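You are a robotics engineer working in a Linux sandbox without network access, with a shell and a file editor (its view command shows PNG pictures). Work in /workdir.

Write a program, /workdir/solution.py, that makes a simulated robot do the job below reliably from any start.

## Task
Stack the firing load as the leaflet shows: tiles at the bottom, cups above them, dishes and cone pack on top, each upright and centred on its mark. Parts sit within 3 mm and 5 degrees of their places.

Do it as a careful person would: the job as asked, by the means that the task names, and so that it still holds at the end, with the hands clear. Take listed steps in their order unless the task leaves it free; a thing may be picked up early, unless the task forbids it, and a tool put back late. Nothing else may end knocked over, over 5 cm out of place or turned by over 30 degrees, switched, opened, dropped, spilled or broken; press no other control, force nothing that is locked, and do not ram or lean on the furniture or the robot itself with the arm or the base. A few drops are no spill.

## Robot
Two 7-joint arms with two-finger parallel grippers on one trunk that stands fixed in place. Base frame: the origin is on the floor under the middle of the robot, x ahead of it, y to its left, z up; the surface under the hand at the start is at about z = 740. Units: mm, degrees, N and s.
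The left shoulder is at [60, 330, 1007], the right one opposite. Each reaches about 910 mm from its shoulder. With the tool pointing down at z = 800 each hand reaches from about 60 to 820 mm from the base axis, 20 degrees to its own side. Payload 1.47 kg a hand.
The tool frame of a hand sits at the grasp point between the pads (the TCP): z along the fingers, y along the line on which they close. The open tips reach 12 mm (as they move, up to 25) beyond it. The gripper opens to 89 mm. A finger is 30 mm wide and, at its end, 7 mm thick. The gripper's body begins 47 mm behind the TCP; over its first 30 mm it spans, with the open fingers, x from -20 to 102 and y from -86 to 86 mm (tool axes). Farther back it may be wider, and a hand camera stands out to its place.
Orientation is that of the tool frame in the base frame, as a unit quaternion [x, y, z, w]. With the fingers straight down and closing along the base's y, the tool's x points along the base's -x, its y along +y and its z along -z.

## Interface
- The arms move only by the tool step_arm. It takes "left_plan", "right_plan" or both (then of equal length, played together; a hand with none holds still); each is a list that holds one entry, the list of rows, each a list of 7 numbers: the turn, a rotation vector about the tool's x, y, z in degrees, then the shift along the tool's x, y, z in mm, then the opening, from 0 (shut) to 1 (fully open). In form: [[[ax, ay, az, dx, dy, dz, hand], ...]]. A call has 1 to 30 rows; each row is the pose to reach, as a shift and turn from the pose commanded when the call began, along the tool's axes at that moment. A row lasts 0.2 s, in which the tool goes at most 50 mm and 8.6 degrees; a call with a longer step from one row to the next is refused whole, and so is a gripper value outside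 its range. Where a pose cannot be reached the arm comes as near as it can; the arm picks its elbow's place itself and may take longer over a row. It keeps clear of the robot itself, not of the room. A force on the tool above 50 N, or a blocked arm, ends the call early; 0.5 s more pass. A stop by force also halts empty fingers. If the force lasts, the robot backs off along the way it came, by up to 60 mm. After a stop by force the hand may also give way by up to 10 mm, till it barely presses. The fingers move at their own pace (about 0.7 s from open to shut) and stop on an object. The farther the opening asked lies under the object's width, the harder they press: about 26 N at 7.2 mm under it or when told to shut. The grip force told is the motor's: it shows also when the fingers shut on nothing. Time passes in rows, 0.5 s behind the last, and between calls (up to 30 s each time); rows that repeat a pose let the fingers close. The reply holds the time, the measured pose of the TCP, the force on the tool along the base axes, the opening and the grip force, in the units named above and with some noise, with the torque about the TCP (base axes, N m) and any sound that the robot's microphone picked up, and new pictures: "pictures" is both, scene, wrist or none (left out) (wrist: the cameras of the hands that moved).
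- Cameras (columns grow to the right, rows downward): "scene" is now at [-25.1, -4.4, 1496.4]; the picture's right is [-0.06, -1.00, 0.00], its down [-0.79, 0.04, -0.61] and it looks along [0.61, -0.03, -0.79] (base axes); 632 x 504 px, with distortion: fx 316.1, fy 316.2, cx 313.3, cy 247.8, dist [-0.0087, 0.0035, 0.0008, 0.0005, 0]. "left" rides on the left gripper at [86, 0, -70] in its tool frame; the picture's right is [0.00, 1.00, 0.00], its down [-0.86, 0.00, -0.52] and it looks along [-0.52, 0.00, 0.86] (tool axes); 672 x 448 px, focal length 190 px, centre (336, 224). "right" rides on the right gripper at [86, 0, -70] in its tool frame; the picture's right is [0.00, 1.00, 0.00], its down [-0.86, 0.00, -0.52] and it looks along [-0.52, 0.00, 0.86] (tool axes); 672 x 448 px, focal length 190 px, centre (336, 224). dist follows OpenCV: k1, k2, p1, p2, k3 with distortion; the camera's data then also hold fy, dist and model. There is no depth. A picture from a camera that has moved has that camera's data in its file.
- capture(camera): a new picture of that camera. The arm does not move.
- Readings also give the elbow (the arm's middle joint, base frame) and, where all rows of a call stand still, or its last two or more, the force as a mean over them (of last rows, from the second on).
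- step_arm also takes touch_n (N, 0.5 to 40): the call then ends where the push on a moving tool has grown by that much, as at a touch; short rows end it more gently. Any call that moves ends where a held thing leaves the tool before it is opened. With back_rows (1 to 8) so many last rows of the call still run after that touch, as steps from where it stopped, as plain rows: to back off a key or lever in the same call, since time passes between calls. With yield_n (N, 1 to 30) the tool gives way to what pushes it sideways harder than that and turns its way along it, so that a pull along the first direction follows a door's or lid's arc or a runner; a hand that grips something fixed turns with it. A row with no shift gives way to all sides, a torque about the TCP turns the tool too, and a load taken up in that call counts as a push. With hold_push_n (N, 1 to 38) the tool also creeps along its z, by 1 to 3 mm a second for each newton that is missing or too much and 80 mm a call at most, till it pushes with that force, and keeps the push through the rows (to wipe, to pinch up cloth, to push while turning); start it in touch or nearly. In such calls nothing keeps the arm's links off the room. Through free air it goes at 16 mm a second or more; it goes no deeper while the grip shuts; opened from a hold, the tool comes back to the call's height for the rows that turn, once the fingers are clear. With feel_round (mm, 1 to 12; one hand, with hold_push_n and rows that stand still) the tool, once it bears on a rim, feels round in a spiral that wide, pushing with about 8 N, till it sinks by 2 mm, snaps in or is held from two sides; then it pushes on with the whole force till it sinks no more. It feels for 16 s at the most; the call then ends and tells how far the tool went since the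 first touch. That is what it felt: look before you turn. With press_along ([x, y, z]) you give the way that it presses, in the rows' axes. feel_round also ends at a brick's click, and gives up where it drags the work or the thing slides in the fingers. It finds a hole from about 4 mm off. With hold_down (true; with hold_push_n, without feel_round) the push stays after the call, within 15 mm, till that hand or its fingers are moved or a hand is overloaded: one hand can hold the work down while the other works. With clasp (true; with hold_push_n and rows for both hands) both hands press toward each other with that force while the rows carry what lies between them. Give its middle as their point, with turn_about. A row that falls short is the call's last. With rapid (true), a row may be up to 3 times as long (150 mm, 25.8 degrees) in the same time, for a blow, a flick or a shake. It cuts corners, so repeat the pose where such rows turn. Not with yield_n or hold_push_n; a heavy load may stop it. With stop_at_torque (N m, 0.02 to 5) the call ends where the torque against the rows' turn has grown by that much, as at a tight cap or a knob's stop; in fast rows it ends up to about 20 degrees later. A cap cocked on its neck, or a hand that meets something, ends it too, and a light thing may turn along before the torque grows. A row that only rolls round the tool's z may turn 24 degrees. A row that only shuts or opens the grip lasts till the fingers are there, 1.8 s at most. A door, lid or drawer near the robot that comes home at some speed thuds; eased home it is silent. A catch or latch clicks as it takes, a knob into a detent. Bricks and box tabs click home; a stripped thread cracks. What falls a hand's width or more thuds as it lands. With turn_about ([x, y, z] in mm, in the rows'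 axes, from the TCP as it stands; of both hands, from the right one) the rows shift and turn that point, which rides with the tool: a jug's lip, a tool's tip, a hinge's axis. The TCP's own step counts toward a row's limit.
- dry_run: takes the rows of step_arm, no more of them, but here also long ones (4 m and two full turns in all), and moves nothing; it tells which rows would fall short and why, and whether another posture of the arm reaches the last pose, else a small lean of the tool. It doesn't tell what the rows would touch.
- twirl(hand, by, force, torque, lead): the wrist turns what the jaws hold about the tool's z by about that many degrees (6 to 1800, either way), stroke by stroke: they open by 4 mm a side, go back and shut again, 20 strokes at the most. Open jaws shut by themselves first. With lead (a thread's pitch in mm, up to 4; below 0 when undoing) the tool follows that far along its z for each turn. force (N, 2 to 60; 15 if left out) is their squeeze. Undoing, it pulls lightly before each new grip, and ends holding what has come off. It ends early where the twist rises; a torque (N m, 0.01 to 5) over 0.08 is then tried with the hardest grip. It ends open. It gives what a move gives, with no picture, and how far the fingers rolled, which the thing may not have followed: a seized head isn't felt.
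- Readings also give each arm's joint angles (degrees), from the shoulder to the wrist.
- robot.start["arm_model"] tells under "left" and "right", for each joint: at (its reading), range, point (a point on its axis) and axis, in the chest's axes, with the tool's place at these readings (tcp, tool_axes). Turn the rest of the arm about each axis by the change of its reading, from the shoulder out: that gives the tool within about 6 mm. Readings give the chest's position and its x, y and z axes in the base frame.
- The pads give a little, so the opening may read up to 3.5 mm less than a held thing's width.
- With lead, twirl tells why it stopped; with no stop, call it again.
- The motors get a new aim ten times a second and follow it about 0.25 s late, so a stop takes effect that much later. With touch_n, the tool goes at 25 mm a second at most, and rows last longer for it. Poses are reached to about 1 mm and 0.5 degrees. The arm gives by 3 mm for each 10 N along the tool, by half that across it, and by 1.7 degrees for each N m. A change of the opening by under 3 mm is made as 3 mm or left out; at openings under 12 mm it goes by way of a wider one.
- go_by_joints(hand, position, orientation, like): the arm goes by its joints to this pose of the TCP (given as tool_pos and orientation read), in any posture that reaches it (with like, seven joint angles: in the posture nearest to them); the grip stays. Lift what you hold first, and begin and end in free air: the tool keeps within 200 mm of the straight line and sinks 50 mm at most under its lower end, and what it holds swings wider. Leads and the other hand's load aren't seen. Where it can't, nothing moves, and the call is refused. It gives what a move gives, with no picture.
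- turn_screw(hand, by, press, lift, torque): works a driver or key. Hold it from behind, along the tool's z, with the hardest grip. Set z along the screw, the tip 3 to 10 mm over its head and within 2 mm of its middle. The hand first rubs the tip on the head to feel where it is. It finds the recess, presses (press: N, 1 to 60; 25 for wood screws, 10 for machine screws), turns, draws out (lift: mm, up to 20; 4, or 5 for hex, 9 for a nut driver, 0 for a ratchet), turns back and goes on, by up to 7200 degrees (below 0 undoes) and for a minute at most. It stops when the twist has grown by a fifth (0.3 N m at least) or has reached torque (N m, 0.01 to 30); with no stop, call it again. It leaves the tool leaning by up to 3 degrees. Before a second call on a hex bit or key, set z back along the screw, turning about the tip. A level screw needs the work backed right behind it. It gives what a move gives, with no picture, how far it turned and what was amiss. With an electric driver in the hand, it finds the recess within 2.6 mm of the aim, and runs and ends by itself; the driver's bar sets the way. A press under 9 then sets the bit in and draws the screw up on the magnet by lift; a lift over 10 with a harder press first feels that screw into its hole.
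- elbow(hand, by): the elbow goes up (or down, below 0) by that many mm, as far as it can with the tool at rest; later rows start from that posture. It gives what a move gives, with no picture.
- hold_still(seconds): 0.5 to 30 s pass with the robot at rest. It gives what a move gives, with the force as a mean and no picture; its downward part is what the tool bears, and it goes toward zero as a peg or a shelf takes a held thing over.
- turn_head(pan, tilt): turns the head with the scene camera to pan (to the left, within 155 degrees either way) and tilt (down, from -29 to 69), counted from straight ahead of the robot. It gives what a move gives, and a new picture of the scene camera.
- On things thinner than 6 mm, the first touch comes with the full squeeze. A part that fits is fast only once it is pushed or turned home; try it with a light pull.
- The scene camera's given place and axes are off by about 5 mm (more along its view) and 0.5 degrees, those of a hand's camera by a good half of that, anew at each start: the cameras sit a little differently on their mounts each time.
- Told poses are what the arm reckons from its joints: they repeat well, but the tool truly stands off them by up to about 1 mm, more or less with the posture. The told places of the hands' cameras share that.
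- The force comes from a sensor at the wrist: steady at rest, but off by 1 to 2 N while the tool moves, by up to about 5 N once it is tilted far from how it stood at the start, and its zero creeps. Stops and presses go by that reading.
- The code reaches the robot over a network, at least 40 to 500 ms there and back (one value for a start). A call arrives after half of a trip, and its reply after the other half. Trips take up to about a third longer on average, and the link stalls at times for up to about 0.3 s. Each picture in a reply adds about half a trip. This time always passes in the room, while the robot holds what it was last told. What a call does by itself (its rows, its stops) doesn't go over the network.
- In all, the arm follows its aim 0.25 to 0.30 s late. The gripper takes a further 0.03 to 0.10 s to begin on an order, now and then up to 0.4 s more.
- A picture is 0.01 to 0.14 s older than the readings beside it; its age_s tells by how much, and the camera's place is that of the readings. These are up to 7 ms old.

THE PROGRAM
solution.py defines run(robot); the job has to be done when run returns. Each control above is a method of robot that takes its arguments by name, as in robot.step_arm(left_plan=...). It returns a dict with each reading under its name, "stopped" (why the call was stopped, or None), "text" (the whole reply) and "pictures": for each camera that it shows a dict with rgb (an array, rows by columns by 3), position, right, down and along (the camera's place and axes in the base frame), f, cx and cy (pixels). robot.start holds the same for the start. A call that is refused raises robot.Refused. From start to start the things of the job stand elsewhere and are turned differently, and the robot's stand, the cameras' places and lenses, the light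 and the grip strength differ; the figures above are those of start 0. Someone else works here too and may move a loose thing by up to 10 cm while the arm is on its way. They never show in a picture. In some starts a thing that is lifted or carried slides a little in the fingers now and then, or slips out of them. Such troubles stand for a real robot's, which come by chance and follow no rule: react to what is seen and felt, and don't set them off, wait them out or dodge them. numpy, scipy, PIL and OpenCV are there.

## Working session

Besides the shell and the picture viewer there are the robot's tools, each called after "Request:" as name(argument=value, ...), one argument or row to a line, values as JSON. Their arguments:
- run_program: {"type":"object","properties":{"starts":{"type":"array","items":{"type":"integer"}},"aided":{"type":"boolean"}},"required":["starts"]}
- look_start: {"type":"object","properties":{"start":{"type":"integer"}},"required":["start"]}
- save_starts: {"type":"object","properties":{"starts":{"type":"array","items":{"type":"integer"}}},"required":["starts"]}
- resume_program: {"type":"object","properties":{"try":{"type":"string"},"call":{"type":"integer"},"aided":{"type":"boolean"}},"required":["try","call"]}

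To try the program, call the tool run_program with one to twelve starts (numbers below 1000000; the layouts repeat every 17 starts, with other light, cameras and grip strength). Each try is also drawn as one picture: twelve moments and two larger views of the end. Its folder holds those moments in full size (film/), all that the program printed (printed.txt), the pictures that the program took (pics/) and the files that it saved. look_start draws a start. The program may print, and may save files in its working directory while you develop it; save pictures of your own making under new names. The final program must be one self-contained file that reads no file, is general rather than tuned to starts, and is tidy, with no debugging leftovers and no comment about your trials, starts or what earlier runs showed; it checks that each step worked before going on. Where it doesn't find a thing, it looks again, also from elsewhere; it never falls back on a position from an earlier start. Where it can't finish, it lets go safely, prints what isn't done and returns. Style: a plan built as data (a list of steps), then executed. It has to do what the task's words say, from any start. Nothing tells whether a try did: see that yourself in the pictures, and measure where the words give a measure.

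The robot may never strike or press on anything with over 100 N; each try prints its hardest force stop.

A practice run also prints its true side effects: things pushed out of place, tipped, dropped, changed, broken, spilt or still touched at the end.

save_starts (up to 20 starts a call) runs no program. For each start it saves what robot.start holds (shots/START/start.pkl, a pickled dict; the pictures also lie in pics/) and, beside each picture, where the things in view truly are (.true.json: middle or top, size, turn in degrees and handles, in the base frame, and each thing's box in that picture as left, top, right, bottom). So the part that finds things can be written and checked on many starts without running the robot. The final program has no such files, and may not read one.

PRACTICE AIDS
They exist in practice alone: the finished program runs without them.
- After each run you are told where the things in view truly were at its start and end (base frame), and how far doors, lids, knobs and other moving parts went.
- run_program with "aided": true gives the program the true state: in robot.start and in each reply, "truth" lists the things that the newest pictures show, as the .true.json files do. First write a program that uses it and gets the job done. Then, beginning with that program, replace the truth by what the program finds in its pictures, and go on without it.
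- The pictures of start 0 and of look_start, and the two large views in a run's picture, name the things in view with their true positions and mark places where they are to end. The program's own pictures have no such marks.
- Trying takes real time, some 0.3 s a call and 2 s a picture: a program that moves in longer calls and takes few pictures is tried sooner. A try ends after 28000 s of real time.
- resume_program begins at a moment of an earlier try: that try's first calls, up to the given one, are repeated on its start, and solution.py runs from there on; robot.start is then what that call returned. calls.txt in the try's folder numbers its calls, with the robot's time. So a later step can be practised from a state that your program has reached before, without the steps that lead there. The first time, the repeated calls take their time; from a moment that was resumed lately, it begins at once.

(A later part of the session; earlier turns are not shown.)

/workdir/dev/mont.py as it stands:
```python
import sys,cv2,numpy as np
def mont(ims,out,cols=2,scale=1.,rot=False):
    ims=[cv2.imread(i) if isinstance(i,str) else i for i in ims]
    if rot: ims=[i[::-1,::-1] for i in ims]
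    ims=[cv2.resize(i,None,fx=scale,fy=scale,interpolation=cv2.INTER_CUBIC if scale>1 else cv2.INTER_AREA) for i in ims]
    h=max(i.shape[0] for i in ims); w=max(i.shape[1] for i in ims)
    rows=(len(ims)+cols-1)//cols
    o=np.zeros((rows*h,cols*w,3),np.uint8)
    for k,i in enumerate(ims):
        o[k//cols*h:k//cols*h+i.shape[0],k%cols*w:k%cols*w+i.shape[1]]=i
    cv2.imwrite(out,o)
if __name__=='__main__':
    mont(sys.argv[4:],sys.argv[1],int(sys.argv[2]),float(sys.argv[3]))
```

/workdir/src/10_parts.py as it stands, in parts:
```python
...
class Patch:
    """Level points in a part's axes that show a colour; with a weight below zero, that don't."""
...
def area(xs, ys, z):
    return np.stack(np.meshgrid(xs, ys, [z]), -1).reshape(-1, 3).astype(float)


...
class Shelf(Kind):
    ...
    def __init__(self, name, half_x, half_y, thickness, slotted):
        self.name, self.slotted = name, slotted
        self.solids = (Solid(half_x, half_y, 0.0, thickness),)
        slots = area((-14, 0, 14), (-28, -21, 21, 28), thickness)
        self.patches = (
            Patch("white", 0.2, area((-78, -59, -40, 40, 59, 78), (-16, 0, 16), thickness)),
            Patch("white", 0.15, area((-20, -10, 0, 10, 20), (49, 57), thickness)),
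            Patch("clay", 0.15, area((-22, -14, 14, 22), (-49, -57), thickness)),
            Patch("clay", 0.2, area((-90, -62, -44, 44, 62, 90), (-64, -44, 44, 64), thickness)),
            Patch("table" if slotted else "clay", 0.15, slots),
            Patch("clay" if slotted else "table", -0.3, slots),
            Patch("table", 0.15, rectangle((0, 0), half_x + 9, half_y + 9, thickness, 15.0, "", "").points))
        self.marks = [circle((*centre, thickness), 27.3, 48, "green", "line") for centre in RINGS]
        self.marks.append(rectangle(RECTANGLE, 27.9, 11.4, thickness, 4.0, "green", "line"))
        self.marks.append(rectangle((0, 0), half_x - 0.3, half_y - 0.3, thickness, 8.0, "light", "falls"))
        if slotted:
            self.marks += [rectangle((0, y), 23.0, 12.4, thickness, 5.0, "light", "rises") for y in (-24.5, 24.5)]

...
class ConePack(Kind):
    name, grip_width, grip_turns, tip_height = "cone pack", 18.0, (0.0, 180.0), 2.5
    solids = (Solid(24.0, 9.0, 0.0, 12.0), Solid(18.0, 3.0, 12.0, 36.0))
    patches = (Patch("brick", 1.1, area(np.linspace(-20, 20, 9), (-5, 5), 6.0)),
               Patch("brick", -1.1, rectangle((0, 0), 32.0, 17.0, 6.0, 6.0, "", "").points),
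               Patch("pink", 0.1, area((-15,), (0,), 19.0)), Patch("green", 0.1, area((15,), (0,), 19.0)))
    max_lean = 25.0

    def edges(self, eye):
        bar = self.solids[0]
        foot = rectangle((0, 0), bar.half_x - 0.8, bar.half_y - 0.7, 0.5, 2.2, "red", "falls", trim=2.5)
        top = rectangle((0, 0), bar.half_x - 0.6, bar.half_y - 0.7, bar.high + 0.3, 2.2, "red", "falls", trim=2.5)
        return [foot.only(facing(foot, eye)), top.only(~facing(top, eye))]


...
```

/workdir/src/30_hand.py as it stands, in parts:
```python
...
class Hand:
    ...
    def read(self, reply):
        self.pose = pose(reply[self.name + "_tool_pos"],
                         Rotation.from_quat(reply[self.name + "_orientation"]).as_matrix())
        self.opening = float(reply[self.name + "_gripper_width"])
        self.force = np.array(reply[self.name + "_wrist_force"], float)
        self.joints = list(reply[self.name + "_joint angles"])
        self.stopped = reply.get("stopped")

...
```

```bash
cd /workdir; for r in runs/010_start*; do echo $r; grep -E "^(=====|aligned|down)" $r/notes.txt | paste - - - | cut -c1-190 | grep -E "prop|shelf on"; done; sed -n 1,40p runs/010_start1/calls.txt | cut -c1-200; cat runs/010_start5/printed.txt | head -30
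```

```text
runs/010_start1
===== the first short prop on its peg right 0.32 0.00 300.00 254.92	aligned [0.35 0.06 9.1 ] [-0.2  0.2 -0.3]	down [ 0.45 -0.04  0.  ] [-0.4  0.4  0.1]
===== the second short prop on its peg left 0.23 0.00 75.00 434.81	aligned [0.37 0.38 9.4 ] [0.  0.3 0. ]	down [ 0.17 -0.42  3.8 ] [-0.5 -0.1  0. ]
===== the third short prop on its peg right 0.37 0.00 240.00 255.15	aligned [ 0.41 -0.53  9.1 ] [-0.3  0.3 -0.4]	down [ 0.91 -0.13  0.1 ] [-0.4  0.1  0.2]
===== the middle shelf on the short props left 0.78 0.00 90.46 344.84	aligned [-0.11  0.29 18.8 ] [-0.3  0.4 -5. ]	down [ 0.29  0.09 -0.1 ] [ 0.3  0.1 -2.8]
===== the first tall prop on its spigot right 0.25 0.00 285.00 284.77	aligned [-0.74 -0.22  9.2 ] [ 0.   0.2 -0.8]	down [ 0.16 -0.52  0.4 ] [0.3 0.6 0.1]
===== the second tall prop on its spigot left 0.10 0.00 30.00 389.83	aligned [-0.66 -0.83  9.  ] [ 0.3  0.2 -0.5]	down [-0.56 -0.93  0.2 ] [ 0.3  0.3 -0.2]
===== the third tall prop on its spigot left 0.07 0.00 15.00 374.75	aligned [-0.38 -0.27  8.6 ] [ 0.1  0.1 -1.1]	down [0.12 0.23 0.1 ] [ 0.1 -0.4  0. ]
===== the top shelf on the tall props right 1.02 0.00 -82.62 164.75	aligned [-0.47 -0.04 18.9 ] [ 0.3  0.4 -5. ]	down [ 0.13 -0.04 -0.3 ] [ 0.4  0.5 -3. ]
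runs/010_start2
===== the first short prop on its peg left 0.07 0.00 0.00 350.07	aligned [-0.1  -0.62  8.5 ] [-0.2  0.  -0.1]	down [ 0.1  -0.92  0.  ] [0.2 0.  0.2]
===== the second short prop on its peg left 0.38 0.00 165.00 169.88	aligned [-0.08 -0.56  9.7 ] [-0.2 -0.2 -0.3]	down [ 0.12 -0.46 -0.1 ] [ 0.  -0.3  0.3]
===== the third short prop on its peg left 0.18 0.00 60.00 425.17	aligned [ 0.53 -0.1   8.7 ] [-0.2 -0.2 -0.3]	down [-0.07 -0.5  -0.4 ] [-0.7 -0.3  0.7]
===== the middle shelf on the short props left 1.17 0.00 -82.89 80.22	aligned [-0.12 -0.22 19.3 ] [-0.2 -0.1 -4.5]	down [ 0.28  0.08 -0.1 ] [ 0.  -0.1 -2.8]
===== the first tall prop on its spigot left 0.07 0.00 0.00 350.40	aligned [ 0.18 -0.19  9.  ] [-0.2 -0.1 -0.3]	down [0.38 0.31 4.1 ] [-0.6  0.2 -0.2]
===== the second tall prop on its spigot left 0.30 0.00 120.00 125.20	aligned [-0.13  0.16  9.2 ] [-0.2 -0.3 -0.6]	down [ 0.27 -0.94 -0.2 ] [-0.4  0.   0.4]
===== the third tall prop on its spigot left 0.49 0.00 15.00 365.32	aligned [-0.24  0.02  9.2 ] [-0.3  0.  -0.7]	down [-0.34  0.62  2.8 ] [-0.2  0.1 -0.3]
===== the top shelf on the tall props right 3.25 -20.00 93.24 260.31	aligned [ 0.5  -0.26 19.1 ] [-0.8 -0.1 -4.8]	down [ 0.5  -0.06  0.3 ] [-0.8 -0.4 -2.8]
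runs/010_start3
===== the first short prop on its peg right 0.73 8.00 0.00 -1.57	aligned [ 0.2  -0.57  9.1 ] [ 0.   0.1 -0.2]	down [0.1  0.03 0.  ] [-0.2  0.1  0.6]
===== the second short prop on its peg right 0.19 0.00 315.00 -1.53	aligned [-0.36 -0.61  9.  ] [ 0.   0.2 -0.2]	down [ 0.34 -0.01 -0.1 ] [-0.1  0.1  0.5]
===== the third short prop on its peg left 0.10 0.00 15.00 -1.52	aligned [-0.34  0.26  9.2 ] [-0.3 -0.3 -0.4]	down [-0.34  0.06 -0.1 ] [-0.4 -0.4  0.1]
===== the middle shelf on the short props right 0.73 0.00 -98.66 -91.36	aligned [ 0.13  0.36 19.4 ] [ 0.2  0.  -4.2]	down [0.73 0.16 0.  ] [ 0.   0.  -1.9]
===== the first tall prop on its spigot right 0.83 8.00 15.00 13.32	aligned [-0.36  0.34  8.8 ] [ 0.4 -0.3 -0.4]	down [-0.26  0.64  0.  ] [ 0.2 -0.2  0.3]
===== the second tall prop on its spigot right 0.07 0.00 0.00 -1.74	aligned [-0.37 -0.15  8.8 ] [ 0.4  0.  -0.2]	down [-0.17  0.05  2.3 ] [0.5 0.2 0.6]
===== the third tall prop on its spigot left 0.08 0.00 15.00 13.36	aligned [-0.64  0.61  8.7 ] [-0.5 -0.1 -0.4]	down [-0.64 -0.49 -0.1 ] [ 0.  -0.3  0.2]
===== the top shelf on the tall props left 2.37 -14.00 104.10 88.29	aligned [-0.09 -0.28 18.3 ] [-0.3 -0.4 -4.6]	down [-0.49 -0.48  0.  ] [ 0.4 -0.6 -3.6]
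runs/010_start5
===== the first short prop on its peg right 0.24 0.00 285.00 -77.44	aligned [ 0.15 -0.28  8.8 ] [0.4 0.1 0. ]	down [0.65 0.42 0.2 ] [0.3 0.3 0.5]
===== the second short prop on its peg right 0.25 0.00 285.00 -77.46	aligned [-0.35  0.38  8.7 ] [0.4 0.  0. ]	down [-0.55  0.38 -0.1 ] [ 0.1 -0.1  0.8]
===== the third short prop on its peg right 0.07 0.00 15.00 12.58	aligned [-0.43 -0.03  9.1 ] [0.4 0.  0.2]	down [-0.13  0.07  3.9 ] [ 0.2 -0.1  0. ]
===== the middle shelf on the short props right 0.93 0.00 -89.61 -167.39	===== the middle shelf on the short props right 0.92 0.00 -89.00 -167.48	aligned [ 0.34  0.21 18.1 ] [ 0.5  0.1 -4.1]
down [0.08 0.8  0.1 ] [0.7 0.4 0.4]	===== the first tall prop on its spigot right 0.15 0.00 330.00 -32.35	aligned [-0.05  0.18 10.1 ] [ 0.4  0.4 -0.1]
down [-0.15 -0.02  4.9 ] [-0.1  0.   0.2]	===== the second tall prop on its spigot left 0.20 0.00 60.00 57.68	aligned [0.17 0.11 9.5 ] [ 0.  -0.4  0.3]
down [-0.53  0.01  0.  ] [-0.4 -0.5  0.8]	===== the third tall prop on its spigot right 0.05 0.00 15.00 12.80	aligned [-0.25  0.37  9.2 ] [0.5 0.3 0. ]
down [-0.45  0.47  4.2 ] [0.  0.  0.1]	===== the top shelf on the tall props left 1.02 0.00 180.00 12.64	===== the top shelf on the tall props left 0.91 0.00 135.00 12.63
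===== the top shelf on the tall props left 0.91 0.00 135.00 12.63	===== the top shelf on the tall props left 0.91 0.00 135.00 12.63	
1 5.0 s go_by_joints
2 9.9 s go_by_joints
3 12.5 s step_arm
4 12.8 s capture
5 17.2 s step_arm
6 17.4 s capture
7 22.8 s step_arm
8 23.1 s capture
9 28.2 s step_arm
10 28.5 s capture
11 35.5 s step_arm
12 37.3 s step_arm
13 37.6 s capture
14 44.0 s step_arm
15 44.2 s capture
16 49.4 s step_arm
17 52.0 s step_arm
18 52.3 s capture
19 56.6 s step_arm
20 56.9 s capture
21 62.3 s step_arm
22 62.5 s capture
23 67.7 s step_arm
24 68.0 s capture
25 75.0 s step_arm
26 76.8 s step_arm
27 77.1 s capture
28 83.5 s step_arm
29 83.7 s capture
30 92.3 s step_arm
31 99.7 s step_arm
32 100.9 s step_arm
33 101.2 s capture
34 102.6 s step_arm
35 105.0 s step_arm
36 105.2 s capture
37 107.0 s step_arm
38 107.3 s capture
39 108.9 s step_arm
40 109.1 s capture
SETBACK the slotted shelf is not where it was
SETBACK the left hand stopped on its way: stopped in row 20 (left hand): the held thing left the tool; the commanded pose is now the measured one
TILTED {'name': 'tall kiln prop', 'centre': [605.0, -405.0, 752.0], 'size': [24.0, 24.0, 72.0], 'yaw': 103.0, 'tilt': 90, 'foot_top_z': [738.0, 766.0]}
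TILTED {'name': 'tall kiln prop', 'centre': [488.0, -14.0, 828.0], 'size': [24.0, 24.0, 72.0], 'yaw': -131.0, 'tilt': 14, 'foot_top_z': [789.0, 866.0]}
SETBACK the stack is not where it was
TILTED {'name': 'tall kiln prop', 'centre': [605.0, -405.0, 752.0], 'size': [24.0, 24.0, 72.0], 'yaw': 103.0, 'tilt': 90, 'foot_top_z': [738.0, 766.0]}
TILTED {'name': 'tall kiln prop', 'centre': [488.0, -14.0, 828.0], 'size': [24.0, 24.0, 72.0], 'yaw': -131.0, 'tilt': 14, 'foot_top_z': [789.0, 866.0]}
SETBACK the stack is not where it was
TILTED {'name': 'tall kiln prop', 'centre': [605.0, -405.0, 752.0], 'size': [24.0, 24.0, 72.0], 'yaw': 103.0, 'tilt': 90, 'foot_top_z': [738.0, 766.0]}
TILTED {'name': 'tall kiln prop', 'centre': [488.0, -14.0, 828.0], 'size': [24.0, 24.0, 72.0], 'yaw': -131.0, 'tilt': 14, 'foot_top_z': [789.0, 866.0]}
SETBACK the stack is not where it was
TILTED {'name': 'tall kiln prop', 'centre': [605.0, -405.0, 752.0], 'size': [24.0, 24.0, 72.0], 'yaw': 103.0, 'tilt': 90, 'foot_top_z': [738.0, 766.0]}
TILTED {'name': 'tall kiln prop', 'centre': [488.0, -14.0, 828.0], 'size': [24.0, 24.0, 72.0], 'yaw': -131.0, 'tilt': 14, 'foot_top_z': [789.0, 866.0]}
cpu 18 pictures 183
```

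```bash
cd /workdir; python3 -c "
import sys; sys.path.insert(0,'dev')
from mont import mont
mont(['dev/bulk%02d.png'%i for i in range(1,17)],'dev/a.png',4,0.55)"
```

```text
(no output)
```

View /workdir/dev/a.png

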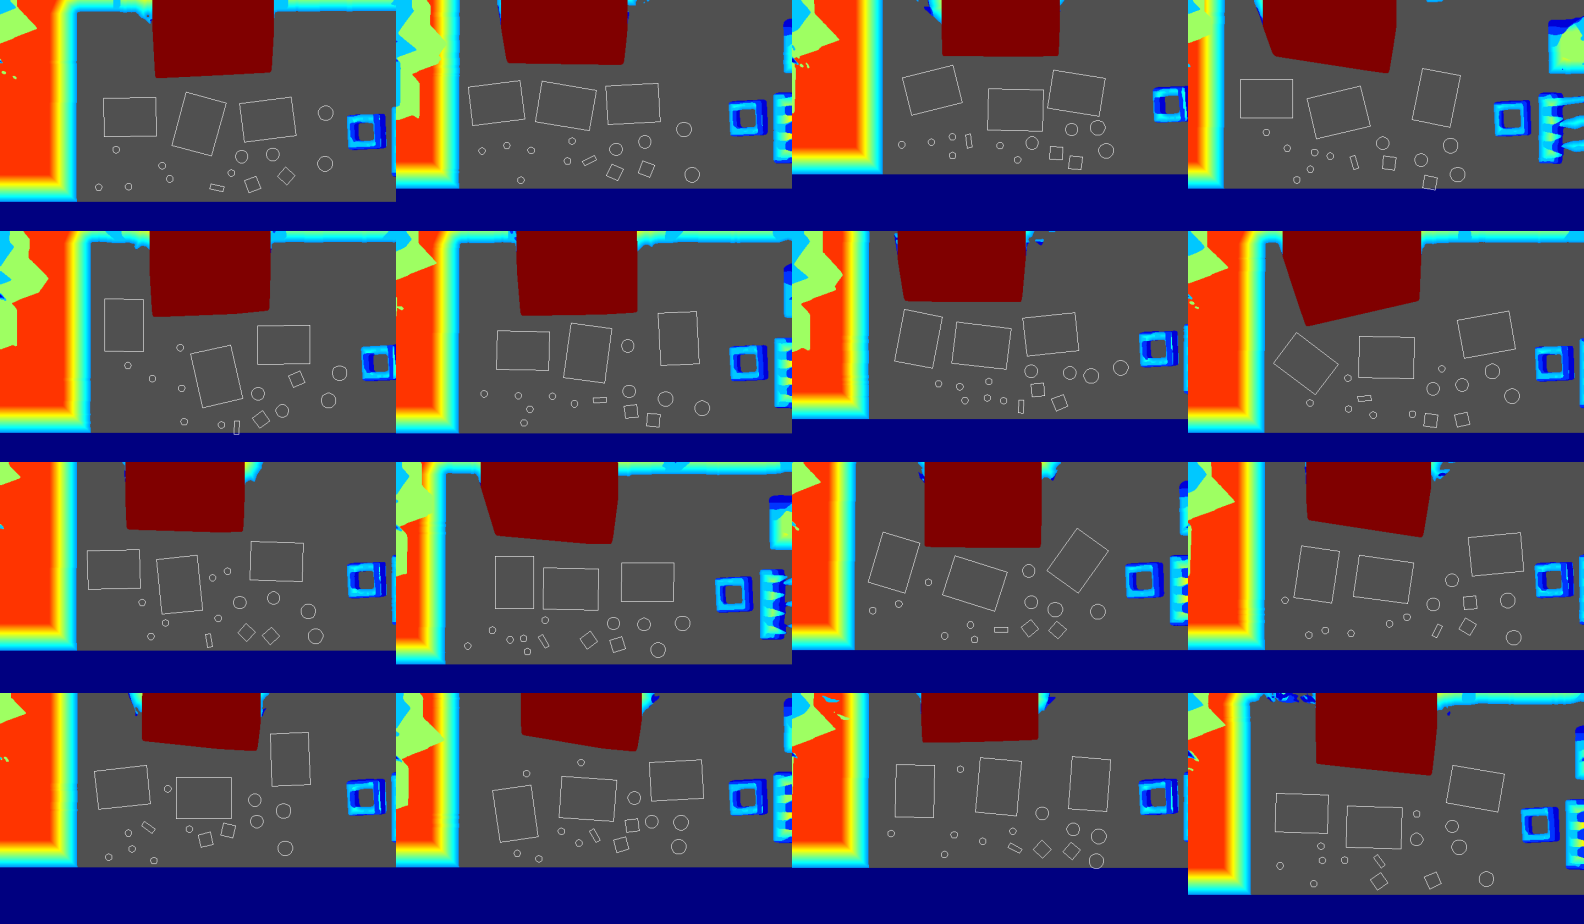

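```bash
cd /workdir; cp -r src dev/src_v1; python3 - <<'EOF'
import re
p='src/10_parts.py'; s=open(p).read()
s=s.replace("slots = area((-14, 0, 14), (-28, -21, 21, 28), thickness)","slots = area((-12, -4, 4, 12), (-24.5, 24.5), thickness / 2 if slotted else thickness)")
s=s.replace('''Patch("brick", 1.1, area(np.linspace(-20, 20, 9), (-5, 5), 6.0)),
               Patch("brick", -1.1, rectangle''','''Patch("brick", 0.8, area(np.linspace(-20, 20, 9), (-5, 5), 6.0)),
               Patch("brick", -0.8, rectangle''')
s=s.replace('Patch("pink", 0.1, area((-15,), (0,), 19.0)), Patch("green", 0.1, area((15,), (0,), 19.0))','Patch("pink", 0.25, area((-15,), (0,), 19.0)), Patch("green", 0.25, area((15,), (0,), 19.0))')
open(p,'w').write(s)
EOF
export OMP_NUM_THREADS=1; (python3 dev/det.py 0 2 > dev/d0.txt &  python3 dev/det.py 1 2 > dev/d1.txt; wait); cat dev/d0.txt dev/d1.txt | cut -c1-260
```

```text
== 1 z 740.5 16 25.5s worst [1.55 0.7 ]
    botto (0.92, 0.49)/(0.69, 0.22) slott (0.93, 0.41)/(0.6, 0.14) short (1.01, 0.92)/(0.71, 0.58) tall  (0.93, 0.9)/ tile (0.98, 0.91)/ cup (1.1, 0.84)/ dish (1.13, 0.86)/ cone  (1.09, 0.81)/(0.64, 0.34)
== 3 z 740.4 16 25.3s worst [1.05 0.73]
    botto (0.93, 0.31)/(0.72, 0.2) slott (0.85, 0.34)/ short (1.05, 0.87)/(0.72, 0.59) tall  (0.95, 0.84)/(0.73, 0.43) tile (0.97, 0.91)/ cup (1.09, 0.75)/ dish (1.13, 0.69)/ cone  (1.09, 0.91)/(0.73, 0.44)
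== 5 z 740.6 16 24.3s worst [2.18 1.27]
    botto (0.92, 0.27)/(0.67, 0.23) slott (0.85, 0.32)/ short (0.92, 0.84)/(0.76, 0.54) tall  (0.95, 0.8)/(0.67, 0.39) tile (0.97, 0.89)/ cup (1.13, 0.81)/ dish (1.12, 0.69)/ cone  (1.01, 0.95)/(0.72, 0.37)
== 7 z 740.4 16 20.0s worst [0.87 2.02]
    botto (0.95, 0.36)/(0.73, 0.27) slott (0.86, 0.45)/(0.61, 0.21) short (1.04, 0.81)/(0.71, 0.61) tall  (0.96, 0.91)/(0.77, 0.4) tile (0.99, 0.93)/ cup (1.12, 0.91)/ dish (1.17, 0.85)/ cone  (0.98, 0.59)/(0.61, 0.43)
== 9 z 740.2 16 25.0s worst [1.47 0.41]
    botto (0.94, 0.41)/(0.76, 0.26) slott (0.92, 0.38)/ short (1.02, 0.89)/(0.7, 0.58) tall  (0.83, 0.91)/(0.7, 0.39) tile (0.98, 0.97)/ cup (1.07, 0.83)/ dish (1.09, 1.0)/ cone  (1.01, 0.76)/(0.61, 0.08)
== 11 z 740.5 16 23.8s worst [1.93 0.85]
    botto (0.88, 0.72)/(0.74, 0.23) slott (0.82, 0.5)/ short (1.02, 0.88)/(0.7, 0.62) tall  (0.74, 0.96)/(0.88, 0.45) tile (0.96, 0.93)/ cup (1.06, 0.89)/ dish (1.13, 0.94)/(0.62, 0.23) cone  (1.06, 0.83)/
== 13 z 740.7 16 25.4s worst [1.43 0.63]
    botto (0.95, 0.56)/(0.78, 0.31) slott (0.9, 0.47)/ short (1.01, 0.86)/(0.75, 0.55) tall  (0.92, 0.85)/(0.73, 0.49) tile (0.96, 0.86)/ cup (1.14, 0.87)/ dish (1.13, 0.89)/ cone  (1.11, 0.76)/(0.68, 0.33)
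== 15 z 740.0 16 25.3s worst [1.05 0.5 ]
    botto (0.95, 0.54)/(0.75, 0.26) slott (0.89, 0.45)/ short (1.06, 0.94)/(0.71, 0.5) tall  (0.95, 0.86)/(0.71, 0.5) tile (0.98, 0.97)/ cup (1.1, 0.91)/ dish (1.11, 0.99)/ cone  (1.0, 0.8)/(0.68, 0.42)
== 2 z 741.0 16 25.6s worst [1.54 0.54]
    botto (0.94, 0.3)/(0.74, 0.23) slott (0.88, 0.38)/(0.62, 0.15) short (1.02, 0.92)/(0.73, 0.57) tall  (0.94, 0.87)/(0.76, 0.42) tile (0.98, 0.98)/ cup (1.12, 0.8)/ dish (1.14, 0.93)/ cone  (1.03, 0.8)/(0.6, 0.53)
== 4 z 740.2 16 28.3s worst [1.81 1.81]
    botto (0.95, 0.65)/(0.74, 0.27) slott (0.94, 0.45)/ short (1.01, 0.89)/(0.73, 0.6) tall  (0.73, 0.94)/(0.69, 0.39) tile (0.97, 0.97)/ cup (1.14, 0.74)/ dish (1.15, 0.93)/ cone  (1.09, 0.71)/
== 6 z 739.7 16 25.1s worst [2.15 0.77]
    botto (0.92, 0.33)/(0.66, 0.22) slott (0.82, 0.28)/ short (0.82, 0.82)/(0.76, 0.55) tall  (0.94, 0.88)/(0.72, 0.39) tile (0.97, 0.86)/ cup (1.09, 0.75)/ dish (1.16, 0.96)/ cone  (1.07, 0.87)/(0.7, 0.38)
== 8 z 740.2 16 23.6s worst [1.57 0.5 ]
    botto (0.95, 0.47)/(0.73, 0.24) slott (0.88, 0.59)/ short (1.02, 0.93)/(0.73, 0.57) tall  (0.8, 0.98)/(0.67, 0.39) tile (0.98, 0.87)/ cup (1.07, 0.85)/ dish (1.16, 0.98)/ cone  (1.07, 0.92)/(0.67, 0.37)
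== 10 z 740.5 16 22.9s worst [1.88 0.46]
    botto (0.95, 0.38)/(0.7, 0.2) slott (0.94, 0.31)/(0.61, 0.11) short (0.79, 0.83)/(0.71, 0.53) tall  (0.88, 0.88)/(0.74, 0.48) tile (0.96, 1.0)/ cup (1.09, 0.91)/ dish (1.13, 0.94)/ cone  (1.04, 0.86)/(0.61, 0.43)
== 12 z 740.0 16 22.8s worst [1.22 0.79]
    botto (0.96, 0.61)/(0.74, 0.29) slott (0.9, 0.46)/ short (1.04, 0.93)/(0.72, 0.61) tall  (0.81, 0.96)/(0.68, 0.52) tile (0.98, 0.94)/ cup (1.07, 0.87)/ dish (1.17, 0.79)/ cone  (1.12, 0.84)/(0.7, 0.57)
== 14 z 740.3 16 23.3s worst [1.62 0.71]
    botto (0.97, 0.71)/(0.71, 0.26) slott (0.92, 0.63)/ short (1.01, 0.81)/(0.69, 0.6) tall  (0.91, 0.82)/(0.74, 0.41) tile (0.98, 0.87)/ cup (1.1, 0.81)/ dish (1.15, 0.88)/ cone  (1.1, 0.74)/
== 16 z 740.6 16 27.2s worst [1.36 2.43]
    botto (0.95, 0.41)/(0.75, 0.29) slott (0.94, 0.43)/ short (1.04, 0.9)/(0.77, 0.58) tall  (0.91, 0.87)/(0.6, 0.39) tile (0.97, 0.78)/ cup (1.1, 0.82)/ dish (1.09, 0.93)/ cone  (1.06, 0.74)/(0.61, 0.36)
```

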